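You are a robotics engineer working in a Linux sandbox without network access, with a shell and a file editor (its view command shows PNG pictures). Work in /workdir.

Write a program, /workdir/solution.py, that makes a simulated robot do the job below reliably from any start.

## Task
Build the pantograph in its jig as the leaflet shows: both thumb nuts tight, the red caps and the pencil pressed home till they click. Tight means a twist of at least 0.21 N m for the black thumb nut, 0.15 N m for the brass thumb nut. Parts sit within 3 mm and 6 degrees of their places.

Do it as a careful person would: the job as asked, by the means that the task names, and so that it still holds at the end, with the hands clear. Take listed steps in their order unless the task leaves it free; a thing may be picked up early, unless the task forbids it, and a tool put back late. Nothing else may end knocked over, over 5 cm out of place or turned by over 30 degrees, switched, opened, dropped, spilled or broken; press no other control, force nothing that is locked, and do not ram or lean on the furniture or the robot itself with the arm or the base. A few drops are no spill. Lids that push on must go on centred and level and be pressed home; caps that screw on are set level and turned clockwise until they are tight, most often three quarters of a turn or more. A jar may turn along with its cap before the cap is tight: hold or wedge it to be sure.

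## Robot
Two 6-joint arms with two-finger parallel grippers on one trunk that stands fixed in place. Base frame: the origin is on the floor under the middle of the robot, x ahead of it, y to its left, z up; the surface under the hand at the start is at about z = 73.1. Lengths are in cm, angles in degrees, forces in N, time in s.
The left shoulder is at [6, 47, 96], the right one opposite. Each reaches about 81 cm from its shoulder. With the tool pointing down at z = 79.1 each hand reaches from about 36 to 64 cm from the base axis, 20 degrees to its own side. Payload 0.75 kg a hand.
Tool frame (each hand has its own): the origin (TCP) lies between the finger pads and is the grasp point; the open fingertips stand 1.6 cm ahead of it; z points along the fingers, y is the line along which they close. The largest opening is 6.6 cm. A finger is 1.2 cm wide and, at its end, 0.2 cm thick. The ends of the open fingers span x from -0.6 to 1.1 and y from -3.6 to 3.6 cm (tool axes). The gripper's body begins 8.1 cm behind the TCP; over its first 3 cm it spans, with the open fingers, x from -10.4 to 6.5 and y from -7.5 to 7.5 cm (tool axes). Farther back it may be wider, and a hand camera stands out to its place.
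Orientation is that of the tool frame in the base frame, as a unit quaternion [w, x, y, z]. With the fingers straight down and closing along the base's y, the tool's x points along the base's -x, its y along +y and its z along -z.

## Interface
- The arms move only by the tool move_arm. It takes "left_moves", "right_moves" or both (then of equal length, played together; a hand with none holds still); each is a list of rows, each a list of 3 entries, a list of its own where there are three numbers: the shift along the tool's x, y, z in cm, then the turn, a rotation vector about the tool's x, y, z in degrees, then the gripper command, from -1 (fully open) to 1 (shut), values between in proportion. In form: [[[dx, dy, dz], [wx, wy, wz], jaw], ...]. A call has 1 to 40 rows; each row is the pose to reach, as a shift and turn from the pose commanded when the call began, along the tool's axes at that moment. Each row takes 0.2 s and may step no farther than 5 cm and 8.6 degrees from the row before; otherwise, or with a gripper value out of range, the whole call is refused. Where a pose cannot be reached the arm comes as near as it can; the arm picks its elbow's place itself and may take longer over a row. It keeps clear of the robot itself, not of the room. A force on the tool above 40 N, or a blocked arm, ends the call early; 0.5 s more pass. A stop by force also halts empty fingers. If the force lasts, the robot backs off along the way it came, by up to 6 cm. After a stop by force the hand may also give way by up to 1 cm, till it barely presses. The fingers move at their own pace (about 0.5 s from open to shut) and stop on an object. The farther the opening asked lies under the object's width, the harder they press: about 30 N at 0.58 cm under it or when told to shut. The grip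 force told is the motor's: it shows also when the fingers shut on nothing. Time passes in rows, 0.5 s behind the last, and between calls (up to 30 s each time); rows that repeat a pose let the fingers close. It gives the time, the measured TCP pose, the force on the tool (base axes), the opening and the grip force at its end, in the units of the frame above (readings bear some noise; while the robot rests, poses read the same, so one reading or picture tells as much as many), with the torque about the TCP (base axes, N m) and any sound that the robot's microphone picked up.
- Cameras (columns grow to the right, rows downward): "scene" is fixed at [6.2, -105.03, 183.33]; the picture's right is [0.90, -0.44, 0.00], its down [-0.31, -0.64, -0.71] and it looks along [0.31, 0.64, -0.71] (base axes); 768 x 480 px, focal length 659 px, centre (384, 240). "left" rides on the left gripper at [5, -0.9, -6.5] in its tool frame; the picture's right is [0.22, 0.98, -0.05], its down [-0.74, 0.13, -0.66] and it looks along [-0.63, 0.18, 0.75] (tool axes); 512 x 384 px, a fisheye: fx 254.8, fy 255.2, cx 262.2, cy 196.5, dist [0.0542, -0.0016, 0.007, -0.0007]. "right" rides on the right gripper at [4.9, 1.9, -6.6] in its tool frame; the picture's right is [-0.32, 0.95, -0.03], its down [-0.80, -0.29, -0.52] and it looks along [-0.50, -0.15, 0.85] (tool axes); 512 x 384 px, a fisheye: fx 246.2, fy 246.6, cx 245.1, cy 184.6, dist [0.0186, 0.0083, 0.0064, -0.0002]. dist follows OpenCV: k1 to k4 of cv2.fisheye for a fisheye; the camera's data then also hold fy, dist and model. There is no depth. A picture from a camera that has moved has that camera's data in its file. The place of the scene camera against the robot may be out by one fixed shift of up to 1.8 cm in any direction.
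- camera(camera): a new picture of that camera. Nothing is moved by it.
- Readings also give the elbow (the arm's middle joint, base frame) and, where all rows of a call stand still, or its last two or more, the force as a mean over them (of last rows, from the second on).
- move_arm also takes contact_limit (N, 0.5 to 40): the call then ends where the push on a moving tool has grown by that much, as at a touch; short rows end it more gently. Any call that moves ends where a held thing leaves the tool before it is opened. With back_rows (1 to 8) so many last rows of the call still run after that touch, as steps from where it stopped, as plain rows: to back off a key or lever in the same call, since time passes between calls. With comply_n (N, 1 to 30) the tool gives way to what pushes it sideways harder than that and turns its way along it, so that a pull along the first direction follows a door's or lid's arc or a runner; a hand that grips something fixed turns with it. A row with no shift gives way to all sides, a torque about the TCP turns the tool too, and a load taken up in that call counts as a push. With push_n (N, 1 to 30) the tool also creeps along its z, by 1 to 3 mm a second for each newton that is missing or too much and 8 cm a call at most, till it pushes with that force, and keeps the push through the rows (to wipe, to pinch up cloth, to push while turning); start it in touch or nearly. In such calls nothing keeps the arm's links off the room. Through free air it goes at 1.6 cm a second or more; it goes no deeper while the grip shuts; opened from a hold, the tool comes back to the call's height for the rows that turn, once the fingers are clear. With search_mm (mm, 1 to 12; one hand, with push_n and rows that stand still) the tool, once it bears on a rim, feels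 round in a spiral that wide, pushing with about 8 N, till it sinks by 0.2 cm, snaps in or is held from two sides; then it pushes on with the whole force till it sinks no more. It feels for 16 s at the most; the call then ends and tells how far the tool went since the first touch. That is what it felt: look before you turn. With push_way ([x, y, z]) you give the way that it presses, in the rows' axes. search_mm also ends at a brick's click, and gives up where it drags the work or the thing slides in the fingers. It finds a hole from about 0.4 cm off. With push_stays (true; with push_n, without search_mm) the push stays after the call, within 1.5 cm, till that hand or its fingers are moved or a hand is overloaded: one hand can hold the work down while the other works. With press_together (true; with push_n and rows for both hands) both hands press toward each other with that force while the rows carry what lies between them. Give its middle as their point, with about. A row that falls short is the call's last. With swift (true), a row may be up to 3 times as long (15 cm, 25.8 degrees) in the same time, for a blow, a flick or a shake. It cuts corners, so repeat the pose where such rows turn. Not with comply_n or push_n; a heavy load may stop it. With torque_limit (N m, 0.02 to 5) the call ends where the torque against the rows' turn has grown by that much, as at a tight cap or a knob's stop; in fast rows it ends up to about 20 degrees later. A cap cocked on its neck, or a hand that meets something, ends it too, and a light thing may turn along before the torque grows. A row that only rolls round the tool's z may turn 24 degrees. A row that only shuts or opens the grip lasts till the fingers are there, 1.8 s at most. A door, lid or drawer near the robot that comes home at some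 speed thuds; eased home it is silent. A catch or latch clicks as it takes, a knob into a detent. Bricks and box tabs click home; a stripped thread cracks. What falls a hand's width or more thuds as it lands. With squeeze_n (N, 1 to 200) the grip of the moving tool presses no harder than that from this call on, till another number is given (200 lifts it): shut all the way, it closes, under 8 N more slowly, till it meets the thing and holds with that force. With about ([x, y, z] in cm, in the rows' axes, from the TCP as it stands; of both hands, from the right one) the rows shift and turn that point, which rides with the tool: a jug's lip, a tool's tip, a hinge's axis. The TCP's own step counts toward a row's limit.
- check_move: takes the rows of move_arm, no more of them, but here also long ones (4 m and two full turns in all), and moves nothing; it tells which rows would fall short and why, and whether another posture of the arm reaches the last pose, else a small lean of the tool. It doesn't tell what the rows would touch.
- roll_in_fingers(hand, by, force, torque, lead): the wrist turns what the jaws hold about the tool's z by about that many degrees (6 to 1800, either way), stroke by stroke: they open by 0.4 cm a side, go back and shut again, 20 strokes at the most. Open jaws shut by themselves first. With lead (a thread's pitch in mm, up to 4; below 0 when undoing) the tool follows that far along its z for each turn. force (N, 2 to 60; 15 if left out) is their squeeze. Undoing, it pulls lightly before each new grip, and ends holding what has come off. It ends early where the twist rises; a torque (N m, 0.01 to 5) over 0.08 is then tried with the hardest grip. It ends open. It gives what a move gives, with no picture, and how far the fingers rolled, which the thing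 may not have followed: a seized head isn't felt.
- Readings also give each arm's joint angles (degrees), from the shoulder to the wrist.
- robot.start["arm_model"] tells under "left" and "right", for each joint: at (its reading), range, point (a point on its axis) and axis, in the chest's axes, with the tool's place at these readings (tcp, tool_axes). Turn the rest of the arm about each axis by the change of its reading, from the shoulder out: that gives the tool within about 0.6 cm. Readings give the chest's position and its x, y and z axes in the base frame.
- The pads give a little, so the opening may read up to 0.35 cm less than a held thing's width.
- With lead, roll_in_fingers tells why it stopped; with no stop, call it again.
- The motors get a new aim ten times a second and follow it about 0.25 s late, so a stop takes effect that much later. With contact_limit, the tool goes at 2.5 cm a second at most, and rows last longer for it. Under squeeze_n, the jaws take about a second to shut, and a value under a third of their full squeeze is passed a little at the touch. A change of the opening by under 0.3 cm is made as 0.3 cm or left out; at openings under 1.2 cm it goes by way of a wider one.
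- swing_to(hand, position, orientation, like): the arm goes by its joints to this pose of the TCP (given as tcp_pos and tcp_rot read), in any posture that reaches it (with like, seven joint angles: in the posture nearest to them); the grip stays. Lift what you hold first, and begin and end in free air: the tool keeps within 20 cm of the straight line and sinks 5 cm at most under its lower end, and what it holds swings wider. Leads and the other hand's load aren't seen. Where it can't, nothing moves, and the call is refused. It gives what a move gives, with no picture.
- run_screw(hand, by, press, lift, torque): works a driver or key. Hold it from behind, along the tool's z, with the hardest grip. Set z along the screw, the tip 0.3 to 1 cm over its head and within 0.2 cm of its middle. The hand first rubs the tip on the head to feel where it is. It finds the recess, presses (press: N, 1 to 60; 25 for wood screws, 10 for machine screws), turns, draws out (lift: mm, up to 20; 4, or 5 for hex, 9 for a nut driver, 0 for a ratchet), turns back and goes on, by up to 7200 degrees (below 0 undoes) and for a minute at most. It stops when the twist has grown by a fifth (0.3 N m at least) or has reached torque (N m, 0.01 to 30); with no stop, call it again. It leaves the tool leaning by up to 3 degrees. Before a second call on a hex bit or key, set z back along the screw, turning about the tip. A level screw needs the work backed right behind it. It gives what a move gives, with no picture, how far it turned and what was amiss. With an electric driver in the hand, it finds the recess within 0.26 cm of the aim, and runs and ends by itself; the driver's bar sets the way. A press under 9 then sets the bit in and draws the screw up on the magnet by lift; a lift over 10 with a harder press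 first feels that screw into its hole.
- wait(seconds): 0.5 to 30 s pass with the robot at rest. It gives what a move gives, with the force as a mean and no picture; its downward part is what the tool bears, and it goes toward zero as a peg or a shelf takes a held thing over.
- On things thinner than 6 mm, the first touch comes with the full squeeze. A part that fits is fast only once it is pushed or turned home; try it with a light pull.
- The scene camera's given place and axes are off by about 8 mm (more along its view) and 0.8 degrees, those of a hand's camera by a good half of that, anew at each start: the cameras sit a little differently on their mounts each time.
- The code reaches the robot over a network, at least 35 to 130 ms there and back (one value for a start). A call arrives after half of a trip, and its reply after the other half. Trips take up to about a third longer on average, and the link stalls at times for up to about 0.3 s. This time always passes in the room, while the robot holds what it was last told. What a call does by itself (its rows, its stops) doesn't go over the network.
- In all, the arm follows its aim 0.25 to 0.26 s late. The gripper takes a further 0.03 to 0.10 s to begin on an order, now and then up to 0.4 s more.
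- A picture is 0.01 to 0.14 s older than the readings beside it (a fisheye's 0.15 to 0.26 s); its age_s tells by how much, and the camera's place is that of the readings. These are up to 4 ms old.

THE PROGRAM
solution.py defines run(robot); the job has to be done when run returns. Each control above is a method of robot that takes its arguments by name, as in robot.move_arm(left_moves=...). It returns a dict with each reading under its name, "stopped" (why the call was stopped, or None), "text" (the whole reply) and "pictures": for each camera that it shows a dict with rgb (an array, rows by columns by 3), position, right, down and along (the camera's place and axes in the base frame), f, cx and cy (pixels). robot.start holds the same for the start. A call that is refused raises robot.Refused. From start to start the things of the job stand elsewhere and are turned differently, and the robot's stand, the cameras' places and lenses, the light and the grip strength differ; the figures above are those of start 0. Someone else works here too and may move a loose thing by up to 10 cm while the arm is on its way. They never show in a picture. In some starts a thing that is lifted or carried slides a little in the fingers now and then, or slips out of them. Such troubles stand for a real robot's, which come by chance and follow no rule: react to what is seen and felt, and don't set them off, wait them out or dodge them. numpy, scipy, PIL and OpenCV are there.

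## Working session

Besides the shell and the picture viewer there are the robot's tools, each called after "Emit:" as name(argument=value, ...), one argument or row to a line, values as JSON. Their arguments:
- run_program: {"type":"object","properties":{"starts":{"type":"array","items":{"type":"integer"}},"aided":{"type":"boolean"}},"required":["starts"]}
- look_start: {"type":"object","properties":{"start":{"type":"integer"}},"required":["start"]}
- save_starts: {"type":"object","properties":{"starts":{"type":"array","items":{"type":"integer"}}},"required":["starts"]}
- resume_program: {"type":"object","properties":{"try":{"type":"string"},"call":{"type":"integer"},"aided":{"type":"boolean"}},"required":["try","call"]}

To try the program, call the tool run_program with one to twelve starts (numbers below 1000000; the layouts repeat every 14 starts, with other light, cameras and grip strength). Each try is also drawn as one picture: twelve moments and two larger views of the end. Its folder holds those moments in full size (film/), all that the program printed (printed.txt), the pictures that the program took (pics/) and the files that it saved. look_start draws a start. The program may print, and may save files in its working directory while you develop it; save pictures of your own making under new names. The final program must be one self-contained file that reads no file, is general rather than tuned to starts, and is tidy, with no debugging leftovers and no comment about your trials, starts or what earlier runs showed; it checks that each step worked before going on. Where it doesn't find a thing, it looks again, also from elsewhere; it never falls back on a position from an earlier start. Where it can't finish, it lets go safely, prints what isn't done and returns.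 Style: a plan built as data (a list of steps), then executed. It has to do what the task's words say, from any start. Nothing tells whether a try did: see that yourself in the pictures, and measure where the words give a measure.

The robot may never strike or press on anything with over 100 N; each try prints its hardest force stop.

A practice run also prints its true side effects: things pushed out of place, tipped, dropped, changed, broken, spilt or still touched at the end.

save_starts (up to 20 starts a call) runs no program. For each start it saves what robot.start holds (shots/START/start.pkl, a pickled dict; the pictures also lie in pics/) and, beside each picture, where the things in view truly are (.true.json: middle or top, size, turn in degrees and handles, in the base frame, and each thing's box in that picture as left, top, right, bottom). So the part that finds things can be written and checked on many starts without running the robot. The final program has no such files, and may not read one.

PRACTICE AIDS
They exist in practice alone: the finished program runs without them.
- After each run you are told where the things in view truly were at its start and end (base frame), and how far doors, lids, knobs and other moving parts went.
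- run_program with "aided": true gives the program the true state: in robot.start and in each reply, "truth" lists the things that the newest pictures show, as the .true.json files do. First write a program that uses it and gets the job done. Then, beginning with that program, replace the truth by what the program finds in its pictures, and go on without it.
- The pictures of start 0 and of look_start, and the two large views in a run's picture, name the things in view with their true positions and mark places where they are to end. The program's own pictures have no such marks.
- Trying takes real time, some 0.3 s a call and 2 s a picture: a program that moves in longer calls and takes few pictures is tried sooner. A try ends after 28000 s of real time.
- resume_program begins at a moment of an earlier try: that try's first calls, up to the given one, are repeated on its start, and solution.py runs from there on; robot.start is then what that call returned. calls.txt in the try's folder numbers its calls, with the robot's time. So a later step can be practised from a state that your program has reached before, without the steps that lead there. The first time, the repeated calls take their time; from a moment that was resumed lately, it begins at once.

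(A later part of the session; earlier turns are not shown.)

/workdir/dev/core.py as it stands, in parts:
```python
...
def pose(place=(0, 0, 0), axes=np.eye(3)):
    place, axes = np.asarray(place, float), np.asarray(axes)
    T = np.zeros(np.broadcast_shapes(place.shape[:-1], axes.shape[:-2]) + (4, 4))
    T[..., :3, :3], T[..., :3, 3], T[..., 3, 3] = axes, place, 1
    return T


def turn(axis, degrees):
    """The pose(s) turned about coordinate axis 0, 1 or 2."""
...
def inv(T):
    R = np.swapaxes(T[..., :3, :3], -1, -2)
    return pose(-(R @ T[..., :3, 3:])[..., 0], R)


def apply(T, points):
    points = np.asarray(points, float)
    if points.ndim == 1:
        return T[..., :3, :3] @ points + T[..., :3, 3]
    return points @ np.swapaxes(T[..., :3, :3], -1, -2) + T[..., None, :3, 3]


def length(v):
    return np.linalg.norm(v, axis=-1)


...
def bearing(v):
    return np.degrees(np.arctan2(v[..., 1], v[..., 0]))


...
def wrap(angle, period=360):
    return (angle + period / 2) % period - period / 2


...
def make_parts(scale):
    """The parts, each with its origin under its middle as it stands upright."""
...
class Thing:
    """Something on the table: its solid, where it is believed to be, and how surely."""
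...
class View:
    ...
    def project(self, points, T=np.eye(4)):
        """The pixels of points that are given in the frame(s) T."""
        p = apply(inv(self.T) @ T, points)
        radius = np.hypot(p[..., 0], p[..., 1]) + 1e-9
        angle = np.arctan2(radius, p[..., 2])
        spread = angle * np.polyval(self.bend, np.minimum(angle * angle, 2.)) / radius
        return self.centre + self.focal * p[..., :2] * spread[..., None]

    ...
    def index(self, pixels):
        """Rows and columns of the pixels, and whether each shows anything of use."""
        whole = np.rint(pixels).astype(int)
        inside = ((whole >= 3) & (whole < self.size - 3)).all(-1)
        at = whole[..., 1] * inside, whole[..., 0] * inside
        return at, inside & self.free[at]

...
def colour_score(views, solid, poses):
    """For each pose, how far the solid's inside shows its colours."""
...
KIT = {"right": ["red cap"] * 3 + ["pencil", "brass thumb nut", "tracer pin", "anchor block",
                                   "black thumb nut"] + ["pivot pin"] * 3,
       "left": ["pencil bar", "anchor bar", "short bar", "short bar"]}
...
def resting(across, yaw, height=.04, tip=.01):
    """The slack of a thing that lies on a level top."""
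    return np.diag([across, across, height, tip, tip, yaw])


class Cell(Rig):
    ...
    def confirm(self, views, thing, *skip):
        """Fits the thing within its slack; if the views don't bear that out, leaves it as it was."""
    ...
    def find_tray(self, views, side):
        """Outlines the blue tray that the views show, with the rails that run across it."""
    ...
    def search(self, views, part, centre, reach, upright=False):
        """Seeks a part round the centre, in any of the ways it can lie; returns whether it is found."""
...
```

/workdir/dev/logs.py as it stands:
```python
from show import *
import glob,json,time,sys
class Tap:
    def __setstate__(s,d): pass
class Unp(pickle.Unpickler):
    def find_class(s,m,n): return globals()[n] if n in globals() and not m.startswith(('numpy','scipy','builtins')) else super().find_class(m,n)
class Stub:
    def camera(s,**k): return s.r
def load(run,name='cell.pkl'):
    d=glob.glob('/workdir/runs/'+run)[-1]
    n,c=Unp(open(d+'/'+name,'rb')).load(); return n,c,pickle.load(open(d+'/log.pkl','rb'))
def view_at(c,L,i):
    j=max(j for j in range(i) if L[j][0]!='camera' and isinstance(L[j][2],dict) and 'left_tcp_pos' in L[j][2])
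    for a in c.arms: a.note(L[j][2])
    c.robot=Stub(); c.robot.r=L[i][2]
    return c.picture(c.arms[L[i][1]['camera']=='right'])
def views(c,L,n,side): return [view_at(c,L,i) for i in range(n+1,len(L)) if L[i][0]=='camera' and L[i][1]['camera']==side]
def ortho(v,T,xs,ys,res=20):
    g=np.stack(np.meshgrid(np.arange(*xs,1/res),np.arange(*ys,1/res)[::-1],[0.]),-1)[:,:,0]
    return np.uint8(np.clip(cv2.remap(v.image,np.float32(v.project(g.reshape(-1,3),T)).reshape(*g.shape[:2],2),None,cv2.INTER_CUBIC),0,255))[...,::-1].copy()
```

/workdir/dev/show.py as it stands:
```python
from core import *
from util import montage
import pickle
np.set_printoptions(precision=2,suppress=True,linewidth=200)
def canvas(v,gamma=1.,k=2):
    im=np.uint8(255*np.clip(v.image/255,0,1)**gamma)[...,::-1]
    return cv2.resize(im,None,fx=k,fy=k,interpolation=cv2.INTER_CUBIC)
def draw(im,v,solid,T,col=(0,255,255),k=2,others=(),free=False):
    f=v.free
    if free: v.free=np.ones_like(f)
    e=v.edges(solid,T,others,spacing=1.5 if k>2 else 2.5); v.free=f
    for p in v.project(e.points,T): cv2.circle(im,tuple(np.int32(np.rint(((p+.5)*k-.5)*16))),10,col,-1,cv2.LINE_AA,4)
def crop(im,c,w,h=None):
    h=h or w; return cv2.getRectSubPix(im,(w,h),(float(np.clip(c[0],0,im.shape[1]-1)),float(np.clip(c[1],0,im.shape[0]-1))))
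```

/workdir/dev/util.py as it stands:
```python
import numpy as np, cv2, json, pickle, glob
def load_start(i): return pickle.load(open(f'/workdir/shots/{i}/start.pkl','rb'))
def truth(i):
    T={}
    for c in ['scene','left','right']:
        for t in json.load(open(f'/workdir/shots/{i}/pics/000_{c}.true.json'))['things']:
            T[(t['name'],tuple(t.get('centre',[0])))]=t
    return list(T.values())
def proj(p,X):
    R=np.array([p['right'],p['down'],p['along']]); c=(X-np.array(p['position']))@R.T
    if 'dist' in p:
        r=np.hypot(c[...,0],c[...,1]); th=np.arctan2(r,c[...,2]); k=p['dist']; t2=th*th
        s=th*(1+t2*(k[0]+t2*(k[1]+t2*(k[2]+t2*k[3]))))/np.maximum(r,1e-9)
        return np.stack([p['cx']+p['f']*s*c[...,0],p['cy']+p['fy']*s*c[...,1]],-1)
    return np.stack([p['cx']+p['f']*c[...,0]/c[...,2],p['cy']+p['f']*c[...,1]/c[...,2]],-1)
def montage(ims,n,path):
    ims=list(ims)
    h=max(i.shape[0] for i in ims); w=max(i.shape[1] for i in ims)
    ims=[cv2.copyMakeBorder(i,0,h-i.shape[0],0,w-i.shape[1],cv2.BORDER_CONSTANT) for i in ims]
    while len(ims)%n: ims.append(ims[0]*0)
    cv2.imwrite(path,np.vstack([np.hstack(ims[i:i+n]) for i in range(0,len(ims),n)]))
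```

Emit:
run_program(
  starts=[2,3,4,5,7,8,10,12],
  aided=true,
)

```text
start 2: the program ran to its end; ended at 206 s after 73 calls; force stops 0; side effects: none; picture: runs/018_start2/film.png
truly, at the start (base frame, cm): anchor block middle [72.4, -33.1, 74.6], turned -126.0 degrees; tracer pin middle [64.0, -43.3, 74.8], turned 71.0 degrees; pivot pin middle [58.9, -31.7, 74.9], turned 148.0 degrees; pivot pin middle [56.5, -32.9, 74.9], turned 11.0 degrees; pivot pin middle [54.4, -37.7, 74.9], turned -144.0 degrees; anchor bar middle [37.9, 40.2, 74.3], turned 179.0 degrees; pencil bar middle [39.0, 33.6, 75.0], turned -171.0 degrees; short bar middle [34.3, 28.6, 74.3], turned 15.0 degrees; short bar middle [36.4, 24.0, 74.3], turned -161.0 degrees; black thumb nut middle [69.0, -41.1, 73.9], turned -176.0 degrees; brass thumb nut middle [66.1, -38.1, 73.9], turned -10.0 degrees; pivot cap middle [62.3, -32.7, 73.8], turned -97.0 degrees; pivot cap middle [58.9, -35.9, 73.8], turned -167.0 degrees; pivot cap middle [57.3, -41.3, 73.8], turned -101.0 degrees; green pencil middle [70.0, -45.6, 77.7], turned 159.0 degrees; parts board middle [64.3, -37.1, 75.0], turned -111.0 degrees
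truly, at the end (base frame, cm): anchor block middle [72.4, -33.1, 74.6], turned -126.0 degrees; tracer pin middle [64.0, -43.3, 74.8], turned 71.0 degrees; pivot pin middle [58.9, -31.7, 74.9], turned 148.0 degrees; pivot pin middle [56.5, -32.9, 74.9], turned 11.0 degrees; pivot pin middle [54.4, -37.7, 74.9], turned -144.0 degrees; anchor bar middle [37.9, 40.2, 74.3], turned 179.0 degrees; pencil bar middle [39.0, 33.6, 75.0], turned -171.0 degrees; short bar middle [34.3, 28.6, 74.3], turned 15.0 degrees; short bar middle [36.4, 24.0, 74.3], turned -161.0 degrees; black thumb nut middle [69.0, -41.1, 73.9], turned -176.0 degrees; brass thumb nut middle [66.1, -38.1, 73.9], turned -10.0 degrees; pivot cap middle [62.3, -32.7, 73.8], turned -97.0 degrees; pivot cap middle [58.9, -35.9, 73.8], turned -167.0 degrees; pivot cap middle [57.3, -41.3, 73.8], turned -101.0 degrees; green pencil middle [70.0, -45.6, 77.7], turned 159.0 degrees; leaflet middle [83.9, 7.0, 86.2], turned -84.0 degrees
scale 0.946 table 72.54 apex [77.4, 77.8]
cpu 4 calls 73

start 3: the program ran to its end; ended at 196 s after 73 calls; force stops 0; side effects: none; picture: runs/018_start3/film.png
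truly, at the start (base frame, cm): anchor block middle [53.5, -21.3, 74.4], turned 110.0 degrees; tracer pin middle [61.3, -33.5, 74.7], turned 145.0 degrees; pivot pin middle [43.3, -35.2, 74.7], turned 137.0 degrees; pivot pin middle [51.7, -37.6, 74.7], turned -95.0 degrees; pivot pin middle [55.9, -39.9, 74.7], turned -127.0 degrees; anchor bar middle [61.6, 46.6, 74.1], turned 6.0 degrees; pencil bar middle [62.1, 40.4, 74.8], turned 180.0 degrees; short bar middle [56.0, 36.5, 74.1], turned 4.0 degrees; short bar middle [57.2, 31.2, 74.1], turned -176.0 degrees; black thumb nut middle [59.7, -25.9, 73.7], turned 78.0 degrees; brass thumb nut middle [57.8, -31.6, 73.7], turned -150.0 degrees; pivot cap middle [49.8, -32.0, 73.6], turned -59.0 degrees; pivot cap middle [52.5, -33.9, 73.6], turned -84.0 degrees; pivot cap middle [56.6, -37.3, 73.6], turned -84.0 degrees; green pencil middle [65.1, -28.3, 77.6], turned -125.0 degrees; parts board middle [55.3, -31.7, 74.8], turned -35.0 degrees
truly, at the end (base frame, cm): anchor block middle [53.5, -21.3, 74.4], turned 110.0 degrees; tracer pin middle [61.3, -33.5, 74.7], turned 145.0 degrees; pivot pin middle [43.3, -35.2, 74.7], turned 137.0 degrees; pivot pin middle [51.7, -37.6, 74.7], turned -95.0 degrees; pivot pin middle [55.9, -39.9, 74.7], turned -127.0 degrees; anchor bar middle [61.6, 46.6, 74.1], turned 6.0 degrees; pencil bar middle [62.1, 40.4, 74.8], turned 180.0 degrees; short bar middle [56.0, 36.5, 74.1], turned 4.0 degrees; short bar middle [57.2, 31.2, 74.1], turned -176.0 degrees; black thumb nut middle [59.7, -25.9, 73.7], turned 78.0 degrees; brass thumb nut middle [57.8, -31.6, 73.7], turned -150.0 degrees; pivot cap middle [49.8, -32.0, 73.6], turned -59.0 degrees; pivot cap middle [52.5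, -33.9, 73.6], turned -84.0 degrees; pivot cap middle [56.6, -37.3, 73.6], turned -84.0 degrees; green pencil middle [65.1, -28.3, 77.6], turned -125.0 degrees; leaflet middle [80.2, 5.5, 85.7], turned -85.0 degrees
scale 0.954 table 72.34 apex [72.7, 80.5]
cpu 4 calls 73

start 4: the program ran to its end; ended at 200 s after 73 calls; force stops 0; side effects: none; picture: runs/018_start4/film.png
truly, at the start (base frame, cm): anchor block middle [70.5, -39.8, 75.1], turned -89.0 degrees; tracer pin middle [60.6, -51.8, 75.4], turned 77.0 degrees; pivot pin middle [52.8, -38.1, 75.4], turned -18.0 degrees; pivot pin middle [51.5, -41.0, 75.4], turned -149.0 degrees; pivot pin middle [51.2, -45.8, 75.4], turned 131.0 degrees; anchor bar middle [52.6, 37.8, 74.8], turned 2.0 degrees; pencil bar middle [53.8, 33.3, 75.5], turned 178.0 degrees; short bar middle [47.8, 26.1, 74.8], turned 175.0 degrees; short bar middle [47.9, 21.5, 74.8], turned 6.0 degrees; black thumb nut middle [65.5, -49.3, 74.4], turned 107.0 degrees; brass thumb nut middle [60.8, -43.9, 74.4], turned -83.0 degrees; pivot cap middle [58.2, -37.6, 74.4], turned 49.0 degrees; pivot cap middle [54.8, -44.0, 74.4], turned 138.0 degrees; pivot cap middle [54.9, -50.9, 74.4], turned 40.0 degrees; green pencil middle [66.9, -53.8, 78.4], turned 163.0 degrees; parts board middle [54.1, 30.2, 73.8], turned -82.0 degrees
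truly, at the end (base frame, cm): anchor block middle [70.5, -39.8, 75.1], turned -89.0 degrees; tracer pin middle [60.6, -51.8, 75.4], turned 77.0 degrees; pivot pin middle [52.8, -38.1, 75.4], turned -18.0 degrees; pivot pin middle [51.5, -41.0, 75.4], turned -149.0 degrees; pivot pin middle [51.2, -45.8, 75.4], turned 131.0 degrees; anchor bar middle [52.6, 37.8, 74.8], turned 2.0 degrees; pencil bar middle [53.8, 33.3, 75.5], turned 178.0 degrees; short bar middle [47.8, 26.1, 74.8], turned 175.0 degrees; short bar middle [47.9, 21.5, 74.8], turned 6.0 degrees; black thumb nut middle [65.5, -49.3, 74.4], turned 107.0 degrees; brass thumb nut middle [60.8, -43.9, 74.4], turned -83.0 degrees; pivot cap middle [58.2, -37.6, 74.4], turned 49.0 degrees; pivot cap middle [54.8, -44.0, 74.4], turned 138.0 degrees; pivot cap middle [54.9, -50.9, 74.4], turned 40.0 degrees; green pencil middle [66.9, -53.8, 78.4], turned 163.0 degrees; leaflet middle [84.0, -7.5, 86.8], turned -80.0 degrees
scale 0.985 table 73.11 apex [82.0, 73.0]
cpu 3 calls 73

start 5: the program ran to its end; ended at 223 s after 74 calls; force stops 0; side effects: none; picture: runs/018_start5/film.png
truly, at the start (base frame, cm): anchor block middle [63.4, -32.1, 74.6], turned 23.0 degrees; tracer pin middle [57.6, -41.7, 74.9], turned 0.0 degrees; pivot pin middle [46.9, -28.0, 74.9], turned -27.0 degrees; pivot pin middle [48.9, -34.7, 74.9], turned 133.0 degrees; pivot pin middle [48.4, -40.5, 74.9], turned -147.0 degrees; anchor bar middle [46.7, 41.0, 74.2], turned 21.0 degrees; pencil bar middle [46.4, 36.6, 74.9], turned -160.0 degrees; short bar middle [42.2, 28.9, 74.2], turned -160.0 degrees; short bar middle [43.3, 23.6, 74.2], turned -149.0 degrees; black thumb nut middle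 [63.5, -38.7, 73.9], turned -85.0 degrees; brass thumb nut middle [56.6, -38.3, 73.9], turned 110.0 degrees; pivot cap middle [51.4, -27.9, 73.8], turned 17.0 degrees; pivot cap middle [52.8, -33.6, 73.8], turned -42.0 degrees; pivot cap middle [52.9, -42.0, 73.8], turned 163.0 degrees; green pencil middle [64.2, -42.1, 77.8], turned 177.0 degrees; parts board middle [56.0, -35.6, 75.0], turned -93.0 degrees
truly, at the end (base frame, cm): anchor block middle [63.4, -32.1, 74.6], turned 23.0 degrees; tracer pin middle [57.6, -41.7, 74.9], turned 0.0 degrees; pivot pin middle [46.9, -28.0, 74.9], turned -27.0 degrees; pivot pin middle [48.9, -34.7, 74.9], turned 133.0 degrees; pivot pin middle [48.4, -40.5, 74.9], turned -147.0 degrees; anchor bar middle [46.7, 41.0, 74.2], turned 21.0 degrees; pencil bar middle [46.4, 36.6, 74.9], turned -160.0 degrees; short bar middle [42.2, 28.9, 74.2], turned -160.0 degrees; short bar middle [43.3, 23.6, 74.2], turned -149.0 degrees; black thumb nut middle [63.5, -38.7, 73.9], turned -85.0 degrees; brass thumb nut middle [56.6, -38.3, 73.9], turned 110.0 degrees; pivot cap middle [51.4, -27.9, 73.8], turned 17.0 degrees; pivot cap middle [52.8, -33.6, 73.8], turned -42.0 degrees; pivot cap middle [52.9, -42.0, 73.8], turned 163.0 degrees; green pencil middle [64.2, -42.1, 77.8], turned 177.0 degrees; leaflet middle [82.1, 7.0, 86.4], turned -86.0 degrees
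scale 0.974 table 72.65 apex [77.5, 76.9]
cpu 4 calls 74

start 7: the program ran to its end; ended at 219 s after 75 calls; force stops 0; side effects: none; picture: runs/018_start7/film.png
truly, at the start (base frame, cm): anchor block middle [65.0, -32.8, 75.0], turned -22.0 degrees; tracer pin middle [62.5, -47.2, 75.2], turned -77.0 degrees; pivot pin middle [47.6, -38.6, 75.3], turned 178.0 degrees; pivot pin middle [51.6, -46.3, 75.3], turned 76.0 degrees; pivot pin middle [53.3, -50.6, 75.3], turned -142.0 degrees; anchor bar middle [40.1, 34.7, 74.4], turned 177.0 degrees; pencil bar middle [40.2, 30.9, 75.2], turned 177.0 degrees; short bar middle [32.4, 25.5, 74.4], turned 0.0 degrees; short bar middle [32.9, 20.6, 74.4], turned -8.0 degrees; black thumb nut middle [68.0, -41.7, 74.2], turned 131.0 degrees; brass thumb nut middle [60.2, -40.9, 74.2], turned -113.0 degrees; pivot cap middle [53.1, -37.3, 74.2], turned 94.0 degrees; pivot cap middle [53.2, -41.9, 74.2], turned 13.0 degrees; pivot cap middle [56.1, -48.9, 74.2], turned 153.0 degrees; green pencil middle [69.1, -45.7, 78.3], turned -167.0 degrees; parts board middle [40.4, 27.7, 73.5], turned -94.0 degrees
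truly, at the end (base frame, cm): anchor block middle [65.0, -32.8, 75.0], turned -22.0 degrees; tracer pin middle [62.5, -47.2, 75.2], turned -77.0 degrees; pivot pin middle [47.6, -38.6, 75.3], turned 178.0 degrees; pivot pin middle [51.6, -46.3, 75.3], turned 76.0 degrees; pivot pin middle [53.3, -50.6, 75.3], turned -142.0 degrees; anchor bar middle [40.1, 34.7, 74.4], turned 177.0 degrees; pencil bar middle [40.2, 30.9, 75.2], turned 177.0 degrees; short bar middle [32.4, 25.5, 74.4], turned 0.0 degrees; short bar middle [32.9, 20.6, 74.4], turned -8.0 degrees; black thumb nut middle [68.0, -41.7, 74.2], turned 131.0 degrees; brass thumb nut middle [60.2, -40.9, 74.2], turned -113.0 degrees; pivot cap middle [53.1, -37.3, 74.2], turned 94.0 degrees; pivot cap middle [53.2, -41.9, 74.2], turned 13.0 degrees; pivot cap middle [56.1, -48.9, 74.2], turned 153.0 degrees; green pencil middle [69.1, -45.7, 78.3], turned -167.0 degrees; leaflet middle [78.4, 7.5, 85.4], turned -85.0 degrees
scale 0.994 table 72.88 apex [80.3, 72.6]
cpu 3 calls 75

start 8: the program ran to its end; ended at 193 s after 73 calls; force stops 0; side effects: none; picture: runs/018_start8/film.png
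truly, at the start (base frame, cm): anchor block middle [67.6, -36.5, 74.8], turned -82.0 degrees; tracer pin middle [60.6, -45.4, 75.0], turned -106.0 degrees; pivot pin middle [53.0, -33.8, 75.1], turned -115.0 degrees; pivot pin middle [50.9, -39.1, 75.1], turned 3.0 degrees; pivot pin middle [52.5, -41.8, 75.1], turned -105.0 degrees; anchor bar middle [51.4, 40.8, 74.4], turned -175.0 degrees; pencil bar middle [52.5, 36.1, 75.1], turned -171.0 degrees; short bar middle [46.5, 29.6, 74.4], turned -3.0 degrees; short bar middle [47.5, 24.7, 74.4], turned -174.0 degrees; black thumb nut middle [67.0, -43.2, 74.1], turned -151.0 degrees; brass thumb nut middle [60.5, -39.8, 74.1], turned -21.0 degrees; pivot cap middle [58.0, -34.5, 74.0], turned 38.0 degrees; pivot cap middle [57.0, -37.3, 74.0], turned 61.0 degrees; pivot cap middle [55.9, -45.6, 74.0], turned 136.0 degrees; green pencil middle [66.6, -47.1, 77.9], turned 164.0 degrees; parts board middle [60.3, -39.3, 75.2], turned -106.0 degrees
truly, at the end (base frame, cm): anchor block middle [67.6, -36.5, 74.8], turned -82.0 degrees; tracer pin middle [60.6, -45.4, 75.0], turned -106.0 degrees; pivot pin middle [53.0, -33.8, 75.1], turned -115.0 degrees; pivot pin middle [50.9, -39.1, 75.1], turned 3.0 degrees; pivot pin middle [52.5, -41.8, 75.1], turned -105.0 degrees; anchor bar middle [51.4, 40.8, 74.4], turned -175.0 degrees; pencil bar middle [52.5, 36.1, 75.1], turned -171.0 degrees; short bar middle [46.5, 29.6, 74.4], turned -3.0 degrees; short bar middle [47.5, 24.7, 74.4], turned -174.0 degrees; black thumb nut middle [67.0, -43.2, 74.1], turned -151.0 degrees; brass thumb nut middle [60.5, -39.8, 74.1], turned -21.0 degrees; pivot cap middle [58.0, -34.5, 74.0], turned 38.0 degrees; pivot cap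 middle [57.0, -37.3, 74.0], turned 61.0 degrees; pivot cap middle [55.9, -45.6, 74.0], turned 136.0 degrees; green pencil middle [66.6, -47.1, 77.9], turned 164.0 degrees; leaflet middle [84.4, -3.5, 87.1], turned -92.0 degrees
scale 0.930 table 72.81 apex [77.8, 74.0]
cpu 3 calls 73

start 10: the program ran to its end; ended at 205 s after 73 calls; force stops 0; side effects: none; picture: runs/018_start10/film.png
truly, at the start (base frame, cm): anchor block middle [72.1, -30.3, 74.6], turned -92.0 degrees; tracer pin middle [69.1, -42.7, 74.9], turned 103.0 degrees; pivot pin middle [53.7, -33.5, 75.0], turned 35.0 degrees; pivot pin middle [55.8, -37.6, 75.0], turned -71.0 degrees; pivot pin middle [58.5, -44.2, 75.0], turned -104.0 degrees; anchor bar middle [53.8, 41.6, 74.2], turned 18.0 degrees; pencil bar middle [55.0, 36.5, 75.0], turned -163.0 degrees; short bar middle [49.7, 29.5, 74.2], turned 13.0 degrees; short bar middle [51.3, 24.8, 74.2], turned 19.0 degrees; black thumb nut middle [74.9, -36.0, 73.9], turned -179.0 degrees; brass thumb nut middle [66.8, -36.0, 73.9], turned 70.0 degrees; pivot cap middle [60.2, -34.3, 73.8], turned 16.0 degrees; pivot cap middle [60.9, -39.7, 73.8], turned 72.0 degrees; pivot cap middle [64.4, -45.1, 73.8], turned -125.0 degrees; green pencil middle [75.7, -40.8, 78.1], turned -163.0 degrees; parts board middle [65.2, -37.2, 75.1], turned -73.0 degrees
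truly, at the end (base frame, cm): anchor block middle [72.1, -30.3, 74.6], turned -92.0 degrees; tracer pin middle [69.1, -42.7, 74.9], turned 103.0 degrees; pivot pin middle [53.7, -33.5, 75.0], turned 35.0 degrees; pivot pin middle [55.8, -37.6, 75.0], turned -71.0 degrees; pivot pin middle [58.5, -44.2, 75.0], turned -104.0 degrees; anchor bar middle [53.8, 41.6, 74.2], turned 18.0 degrees; pencil bar middle [55.0, 36.5, 75.0], turned -163.0 degrees; short bar middle [49.7, 29.5, 74.2], turned 13.0 degrees; short bar middle [51.3, 24.8, 74.2], turned 19.0 degrees; black thumb nut middle [74.9, -36.0, 73.9], turned -179.0 degrees; brass thumb nut middle [66.8, -36.0, 73.9], turned 70.0 degrees; pivot cap middle [60.2, -34.3, 73.8], turned 16.0 degrees; pivot cap middle [60.9, -39.7, 73.8], turned 72.0 degrees; pivot cap middle [64.4, -45.1, 73.8], turned -125.0 degrees; green pencil middle [75.7, -40.8, 78.1], turned -163.0 degrees; leaflet middle [82.5, -0.9, 86.2], turned -84.0 degrees
scale 1.028 table 72.51 apex [80.7, 75.6]
cpu 3 calls 73

start 12: the program ran to its end; ended at 202 s after 73 calls; force stops 0; side effects: none; picture: runs/018_start12/film.png
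truly, at the start (base frame, cm): anchor block middle [65.8, -32.2, 75.4], turned 66.0 degrees; tracer pin middle [60.3, -45.6, 75.7], turned 85.0 degrees; pivot pin middle [49.3, -32.9, 75.7], turned -114.0 degrees; pivot pin middle [50.6, -40.4, 75.7], turned -156.0 degrees; pivot pin middle [47.4, -42.7, 75.7], turned 139.0 degrees; anchor bar middle [45.3, 41.6, 74.9], turned 8.0 degrees; pencil bar middle [46.3, 37.3, 75.7], turned -170.0 degrees; short bar middle [39.0, 30.2, 74.9], turned -163.0 degrees; short bar middle [39.4, 25.1, 74.9], turned 27.0 degrees; black thumb nut middle [64.7, -41.3, 74.6], turned 76.0 degrees; brass thumb nut middle [59.3, -37.4, 74.6], turned 119.0 degrees; pivot cap middle [55.3, -35.1, 74.6], turned -74.0 degrees; pivot cap middle [56.1, -39.0, 74.6], turned -39.0 degrees; pivot cap middle [53.9, -43.4, 74.6], turned 49.0 degrees; green pencil middle [68.7, -46.5, 78.8], turned 33.0 degrees; parts board middle [58.8, -39.0, 75.9], turned -95.0 degrees
truly, at the end (base frame, cm): anchor block middle [65.8, -32.2, 75.4], turned 66.0 degrees; tracer pin middle [60.3, -45.6, 75.7], turned 85.0 degrees; pivot pin middle [49.3, -32.9, 75.7], turned -114.0 degrees; pivot pin middle [50.6, -40.4, 75.7], turned -156.0 degrees; pivot pin middle [47.4, -42.7, 75.7], turned 139.0 degrees; anchor bar middle [45.3, 41.6, 74.9], turned 8.0 degrees; pencil bar middle [46.3, 37.3, 75.7], turned -170.0 degrees; short bar middle [39.0, 30.2, 74.9], turned -163.0 degrees; short bar middle [39.4, 25.1, 74.9], turned 27.0 degrees; black thumb nut middle [64.7, -41.3, 74.6], turned 76.0 degrees; brass thumb nut middle [59.3, -37.4, 74.6], turned 119.0 degrees; pivot cap middle [55.3, -35.1, 74.6], turned -74.0 degrees; pivot cap middle [56.1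, -39.0, 74.6], turned -39.0 degrees; pivot cap middle [53.9, -43.4, 74.6], turned 49.0 degrees; green pencil middle [68.7, -46.5, 78.8], turned 33.0 degrees; leaflet middle [79.8, 1.7, 87.0], turned -82.0 degrees
scale 1.036 table 73.30 apex [78.3, 74.2]
cpu 4 calls 73
```

```bash
cd /workdir/dev; cat > t2.py <<'E'
from logs import *
NAMES={'red cap':'pivot cap','pencil':'green pencil'}
def truths(L):
    T={}
    for e in L:
        if isinstance(e[2],dict):
            for t in e[2].get('truth') or []: T[t['name'],tuple(t['centre'])]=t
    return list(T.values())
if __name__=='__main__':
  for run in sys.argv[1:]:
    n0,_,_=load('018_start'+run,'cal.pkl'); n,c,L=load('018_start'+run); TR=truths(L); c.parts=[]; c.solids=make_parts(c.scale); out=[]; t=time.time(); P=[];Q=[]
    for a in c.arms:
        V=views(c,L[:n+1],n0,a.side); tr=c.find_tray(V,a.side); out.append('[%d: %.1f %.1f %d]'%(len(V),*tr.solid.high[:2]*2,len(tr.solid.planes)))
        for name in KIT[a.side]:
            p=Thing(name,c.solids[name],None); c.parts.append(p)
            if not c.search(V,p,tr.T[:3,3],19,True): out.append(name+' MISSING'); continue
            tt=min([t for t in TR if t['name']==NAMES.get(name,name)],key=lambda t:length(p.middle-t['centre'])); P.append(p.middle);Q.append(tt['centre'])
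            dy=wrap(bearing(p.T[:3,0])-tt['yaw'],360/p.solid.symmetry)
            out.append('%.2f'%p.match+(' %s OFF'%name if length(p.middle-tt['centre'])>1.5 else '')+(' %s YAW %d'%(name,dy) if abs(dy)>2 and p.solid.symmetry<9 else ''))
    P=np.array(P);Q=np.array(Q); R=Rotation.align_vectors(Q-Q.mean(0),P-P.mean(0))[0]; e=R.apply(P-P.mean(0))+Q.mean(0)-Q
    print(run,' '.join(out),'err',np.abs(e).max(0),'t',round(time.time()-t))
    lf=[t for t in TR if t['name']=='leaflet'][0]; print('    leaflet',R.inv().apply(lf['centre']-Q.mean(0))+P.mean(0)-c.walls[1].T[:3,3],lf['size'],lf['yaw'],lf['tilt'])
E
python3 t2.py 2 3 4 5 > ../tmp/o1 & python3 t2.py 7 8 10 12; wait; cat ../tmp/o1; python3 - <<'E'
from t2 import *
ims=[]
for r in (2,4,7,8,10,12):
    n,c,L=load('018_start%d'%r); v=view_at(c,L,len(L)-1); lf=[t for t in truths(L) if t['name']=='leaflet'][0]
    T=pose(lf['centre'])@turn(2,lf['yaw'])@turn(0,66); ims.append(cv2.convertScaleAbs(ortho(v,T,(-21,21),(-16,14),12),alpha=1.3))
montage(ims,3,'../tmp/a.png')
E
```

```text
7 [5: 31.8 15.2 4] 0.85 0.81 0.83 0.84 [5: 22.5 18.2 1] 0.80 0.81 0.72 0.67 0.81 0.61 0.71 0.79 pivot pin MISSING pivot pin MISSING pivot pin MISSING err [0.05 0.08 0.05] t 14
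    leaflet [12.78 14.62 12.43] [39.7, 18.2, 25.1] -85.0 0
8 [5: 31.3 19.3 4] 0.84 0.82 0.82 0.79 [5: 21.0 16.1 1] 0.74 0.76 0.73 0.65 0.82 0.63 anchor block MISSING 0.81 pivot pin MISSING pivot pin MISSING pivot pin MISSING err [0.05 0.08 0.05] t 12
    leaflet [18.4  -0.1  14.18] [45.4, 20.8, 28.7] -92.0 0
10 [5: 31.5 16.5 4] 0.79 0.85 0.75 0.72 [5: 23.4 18.0 1] 0.76 0.76 0.78 0.73 0.83 0.65 tracer pin YAW 3 anchor block MISSING 0.82 pivot pin MISSING pivot pin MISSING pivot pin MISSING err [0.04 0.08 0.04] t 15
    leaflet [14.42  3.46 13.51] [43.4, 19.9, 27.4] -84.0 0
12 [5: 31.9 17.0 4] 0.86 0.80 0.81 0.83 [5: 23.2 17.9 1] 0.78 0.77 0.73 pencil MISSING 0.84 0.68 0.74 0.81 pivot pin MISSING pivot pin MISSING pivot pin MISSING err [0.04 0.07 0.04] t 14
    leaflet [13.62  5.37 13.62] [43.7, 20.1, 27.6] -82.0 0
2 [5: 31.4 18.4 4] 0.84 0.84 0.77 0.76 [5: 21.4 16.5 1] 0.78 0.75 0.75 0.70 0.78 0.65 tracer pin YAW -2 0.68 0.78 0.68 0.67 0.64 err [0.06 0.06 0.06] t 13
    leaflet [16.53  5.71 13.38] [43.3, 19.8, 27.3] -84.0 0
3 [5: 31.4 17.7 4] 0.82 0.83 0.79 0.75 [5: 21.4 18.0 1] 0.73 0.78 0.73 0.66 0.83 0.68 anchor block MISSING 0.83 pivot pin MISSING pivot pin MISSING pivot pin MISSING err [0.05 0.07 0.05] t 13
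    leaflet [13.64 -0.28 13.18] [42.1, 19.3, 26.6] -85.0 0
4 [5: 29.6 18.4 4] 0.85 0.83 0.75 0.70 [5: 22.3 19.1 1] 0.75 0.74 0.79 0.69 0.83 0.71 tracer pin YAW -4 0.66 0.85 pivot pin MISSING pivot pin MISSING pivot pin MISSING err [0.11 0.09 0.04] t 14
    leaflet [16.54 -1.3  13.65] [43.7, 20.0, 27.6] -80.0 0
5 [5: 32.2 19.0 4] 0.82 0.84 0.71 0.70 [5: 21.9 16.9 1] 0.77 0.75 0.76 0.69 0.80 0.67 tracer pin YAW -3 0.71 0.79 pivot pin MISSING pivot pin MISSING pivot pin MISSING err [0.05 0.07 0.04] t 15
    leaflet [15.1   7.24 13.81] [44.1, 20.2, 27.9] -86.0 0
```

View /workdir/tmp/a.png

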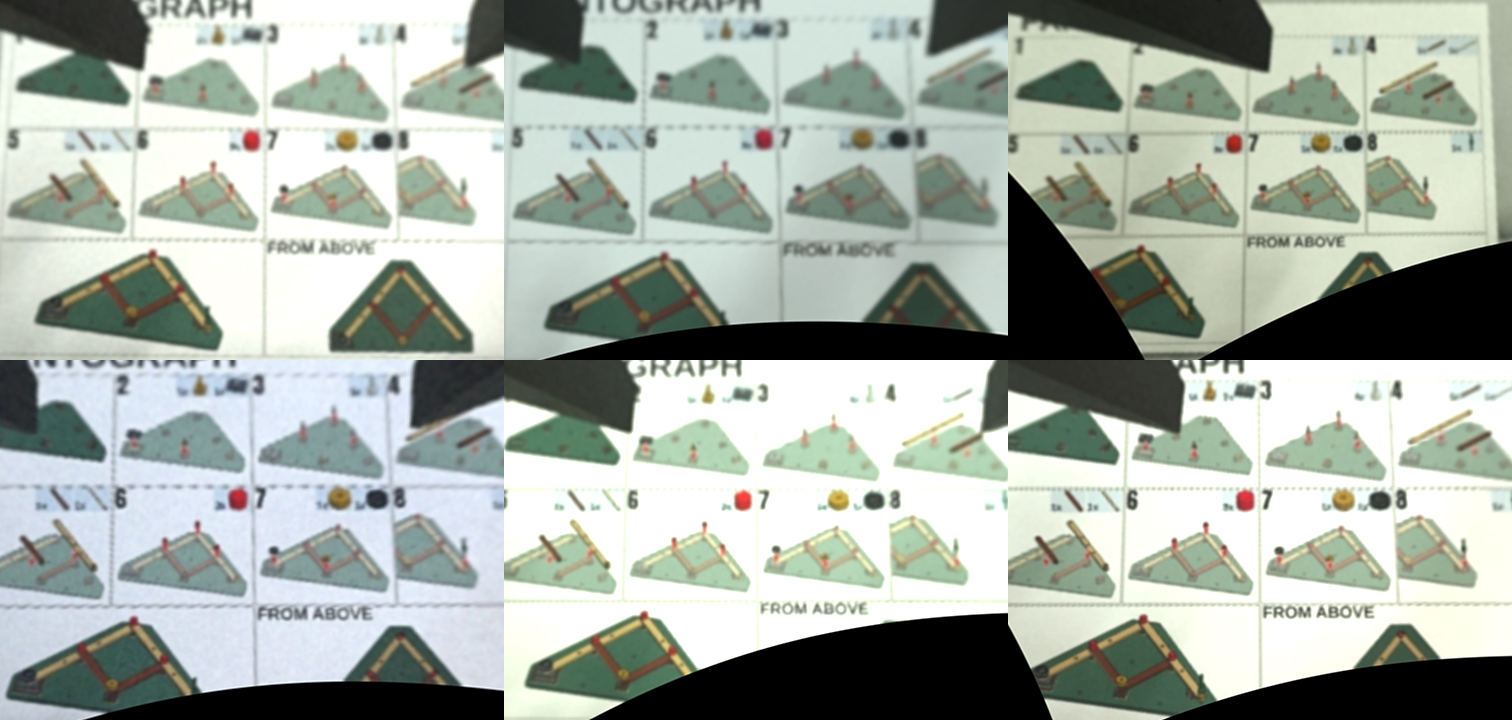

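```bash
cd /workdir/dev; cat > t3.py <<'E'
from t2 import *
ims=[]
for run in '2 3 4 5 7 8 10 12'.split():
    n0,_,_=load('018_start'+run,'cal.pkl'); n,c,L=load('018_start'+run); TR=truths(L); c.parts=[]; c.solids=make_parts(c.scale)
    V=views(c,L[:n+1],n0,'right'); tr=c.trays['right']
    p=Thing('brass thumb nut',c.solids['brass thumb nut'],None); c.search(V,p,tr.T[:3,3],19,True); d=p.middle-[t for t in TR if t['name']==p.name][0]['centre']
    out=[]
    for name,tn in(('pivot pin',)*2,('anchor block',)*2,('pencil in stand','green pencil'),('tracer pin in stand','tracer pin')):
        tt=[t for t in TR if t['name']==tn][0]; T=pose((*(tt['centre']+d)[:2],tr.T[2,3]))@turn(2,tt['yaw']); th=Thing(name,c.solids[name],T); th.slack=resting(.1,.05)
        ok=c.confirm(V,th); t=np.vstack([v.tint[at][s] for v in V for at,s in [v.index(v.project(th.solid.inner,th.T))]]); o=np.hstack([v.odd[at][s] for v in V for at,s in [v.index(v.project(th.solid.inner,th.T))]])
        out.append('%s m%.2f c%.2f o%.2f'%(name[:4],th.match,colour_score(V,th.solid,th.T),o.mean())+(' %s %s'%(np.median(t,0),t.std(0)) if 'stand' not in name else ''))
        v=V[2]; im=canvas(v,k=3); draw(im,v,th.solid,th.T,k=3); ims.append(crop(im,v.project(th.middle)*3,180))
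    print(run,' | '.join(out))
montage([ims[4*j+i] for i in range(4) for j in range(8)],8,'../tmp/a.png')
E
python3 t3.py
```

```text
2 pivo m0.67 c0.82 o0.98 [ 0.02  0.01 -0.15] [0.01 0.02 0.38] | anch m0.69 c0.84 o0.90 [-0.05  0.07 -0.74] [0.03 0.02 0.26] | penc m0.70 c0.86 o1.00 | trac m0.63 c0.67 o1.00
3 pivo m0.59 c0.76 o0.81 [ 0.01  0.01 -0.28] [0.01 0.01 0.25] | anch m0.71 c0.70 o0.79 [-0.05  0.1  -0.72] [0.02 0.02 0.35] | penc m0.64 c0.82 o0.99 | trac m0.69 c0.72 o1.00
4 pivo m0.67 c0.75 o0.84 [-0.02  0.   -0.21] [0.01 0.01 0.25] | anch m0.68 c0.92 o0.98 [-0.07  0.07 -0.8 ] [0.03 0.02 0.23] | penc m0.69 c0.85 o1.00 | trac m0.69 c0.69 o1.00
5 pivo m0.60 c0.73 o0.90 [-0.01  0.01 -0.05] [0.01 0.01 0.3 ] | anch m0.70 c0.86 o0.95 [-0.07  0.06 -0.61] [0.03 0.02 0.25] | penc m0.67 c0.82 o1.00 | trac m0.67 c0.61 o1.00
7 pivo m0.62 c0.72 o0.81 [-0.    0.01 -0.2 ] [0.01 0.01 0.27] | anch m0.70 c0.85 o0.93 [-0.07  0.09 -0.63] [0.02 0.02 0.24] | penc m0.71 c0.81 o1.00 | trac m0.63 c0.55 o1.00
8 pivo m0.70 c0.75 o0.92 [0.01 0.02 0.02] [0.01 0.02 0.26] | anch m0.73 c0.66 o0.73 [-0.07  0.07 -0.63] [0.03 0.02 0.2 ] | penc m0.62 c0.83 o1.00 | trac m0.65 c0.56 o1.00
10 pivo m0.69 c0.69 o0.90 [-0.    0.04 -0.18] [0.01 0.02 0.23] | anch m0.71 c0.72 o0.89 [-0.07  0.13 -0.82] [0.03 0.02 0.32] | penc m0.72 c0.89 o1.00 | trac m0.65 c0.66 o1.00
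12 pivo m0.71 c0.78 o0.97 [0.   0.   0.05] [0.01 0.02 0.28] | anch m0.74 c0.76 o0.86 [-0.05  0.07 -0.5 ] [0.02 0.02 0.3 ] | penc m0.47 c0.47 o0.97 | trac m0.67 c0.63 o1.00
```

View /workdir/tmp/a.png

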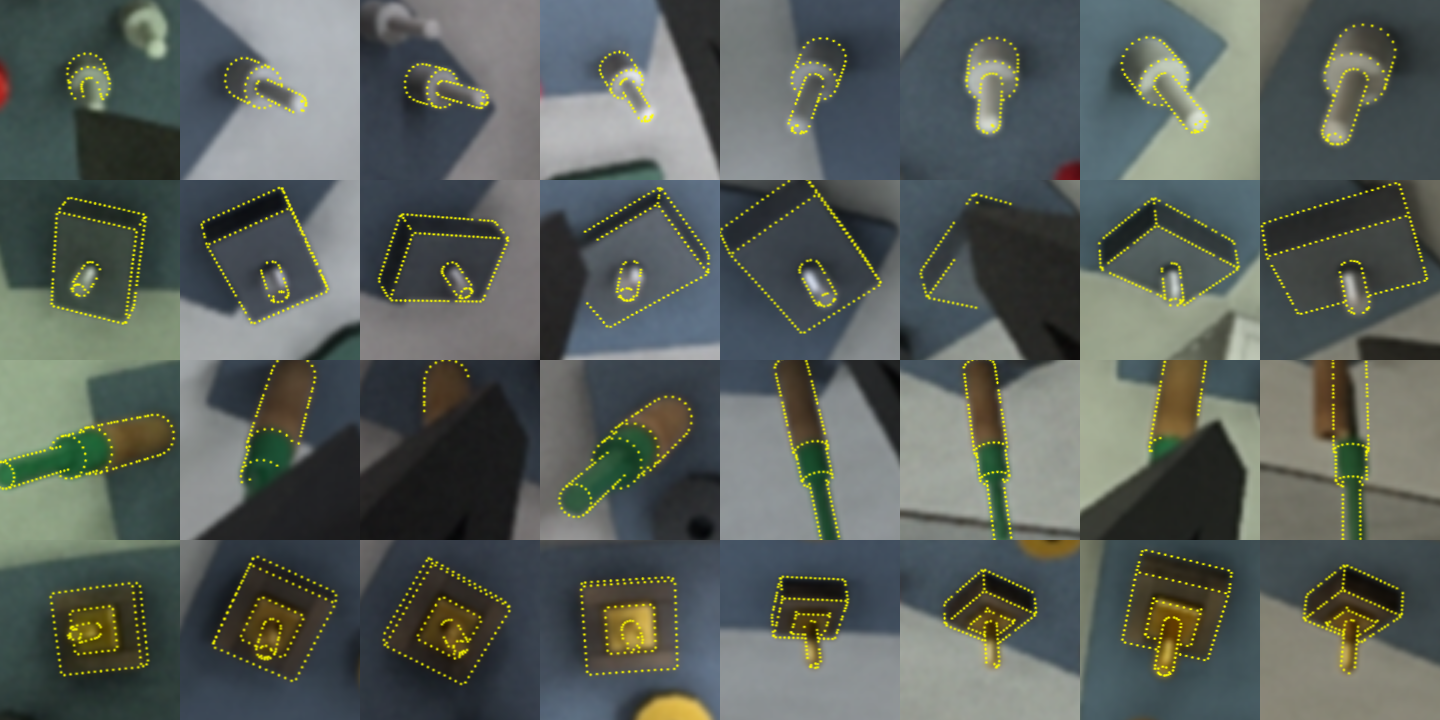

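```bash
cd /workdir/dev; python3 - <<'E'
from t2 import *
import util
ims=[]
run='12'
n0,_,_=load('018_start'+run,'cal.pkl'); n,c,L=load('018_start'+run); TR=truths(L)
V=views(c,L[:n+1],n0,'right')
print([t for t in TR if t['name'] in('green pencil','parts board','tracer pin')])
for v in V:
    im=canvas(v,.7,k=3); ims.append(crop(im,v.project(np.array([68.7,-46.5,78]))*3,300))
montage(ims,5,'../tmp/a.png')
for i in range(34):
    T=util.truth(i); p=[t for t in T if t['name']=='green pencil']; b=[t for t in T if t['name']=='parts board' and t['centre'][1]<0]; tr=[t for t in T if t['name']=='tracer pin']
    if p and b and tr: p=p[0];b=b[0]; print(i,round(p['foot_top_z'][0]-b['foot_top_z'][0],1),p['tilt'],p['size'],wrap(p['yaw']-b['yaw']),apply(inv(pose(b['centre'])@turn(2,b['yaw'])),p['centre'])[:2],round(tr[0]['foot_top_z'][0]-b['foot_top_z'][0],1))
E
```

```text
[{'name': 'tracer pin', 'centre': [60.3, -45.6, 75.7], 'size': [1.5, 1.5, 3.6], 'yaw': 85.0, 'tilt': 0, 'foot_top_z': [73.9, 77.5]}, {'name': 'green pencil', 'centre': [68.7, -46.5, 78.8], 'size': [1.4, 1.4, 9.1], 'yaw': 33.0, 'tilt': 4, 'foot_top_z': [74.2, 83.4]}, {'name': 'parts board', 'centre': [58.8, -39.0, 75.9], 'size': [18.3, 23.7, 5.4], 'yaw': -95.0, 'tilt': 0, 'foot_top_z': [73.2, 78.6]}, {'name': 'parts board', 'centre': [46.1, 34.0, 73.9], 'size': [19.8, 32.4, 1.4], 'yaw': -84.0, 'tilt': 0, 'foot_top_z': [73.2, 74.6]}]
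0 1.1 0 [1.3, 1.3, 9.0] -90.0 [6.38 9.12] 0.7
1 1.2 0 [1.3, 1.3, 9.0] -90.0 [6.35 9.02] 0.7
2 1.1 0 [1.2, 1.2, 8.3] -90.0 [5.89 8.37] 0.7
3 1.1 0 [1.2, 1.2, 8.4] -90.0 [6.08 8.41] 0.7
5 1.1 0 [1.3, 1.3, 8.5] -90.0 [6.06 8.53] 0.7
6 1.1 0 [1.3, 1.3, 8.9] -90.0 [6.23 8.96] 0.7
8 1.0 0 [1.2, 1.2, 8.2] -90.0 [5.76 8.21] 0.6
9 1.0 0 [1.2, 1.2, 7.8] -90.0 [5.62 7.84] 0.6
10 1.2 0 [1.3, 1.3, 9.0] -90.0 [6.51 8.99] 0.7
11 1.1 0 [1.2, 1.2, 8.2] -90.0 [5.85 8.32] 0.7
12 1.0 4 [1.4, 1.4, 9.1] 128.0 [ 6.61 10.52] 0.7
13 1.1 0 [1.3, 1.3, 8.8] -90.0 [6.2  8.82] 0.7
14 1.1 0 [1.3, 1.3, 9.0] -90.0 [6.38 9.12] 0.7
15 1.2 0 [1.3, 1.3, 9.0] -90.0 [6.35 9.02] 0.7
17 1.1 0 [1.2, 1.2, 8.4] -90.0 [6.08 8.41] 0.7
18 1.1 0 [1.3, 1.3, 8.6] -90.0 [6.13 8.67] 0.7
19 1.1 0 [1.3, 1.3, 8.5] -90.0 [6.06 8.53] 0.7
20 1.1 0 [1.3, 1.3, 8.9] -90.0 [6.23 8.96] 0.7
21 1.1 0 [1.3, 1.3, 8.7] -90.0 [6.24 8.82] 0.7
22 1.0 0 [1.2, 1.2, 8.2] -90.0 [5.76 8.21] 0.6
23 1.0 0 [1.2, 1.2, 7.8] -90.0 [5.62 7.84] 0.6
25 1.1 0 [1.2, 1.2, 8.2] -90.0 [5.85 8.32] 0.7
26 1.0 4 [1.4, 1.4, 9.1] 128.0 [ 6.61 10.52] 0.7
27 1.1 0 [1.3, 1.3, 8.8] -90.0 [6.2  8.82] 0.7
28 1.1 0 [1.3, 1.3, 9.0] -90.0 [6.38 9.12] 0.7
29 1.2 0 [1.3, 1.3, 9.0] -90.0 [6.35 9.02] 0.7
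30 1.1 0 [1.2, 1.2, 8.3] -90.0 [5.89 8.37] 0.7
31 1.1 0 [1.2, 1.2, 8.4] -90.0 [6.08 8.41] 0.7
33 1.1 0 [1.3, 1.3, 8.5] -90.0 [6.06 8.53] 0.7
```

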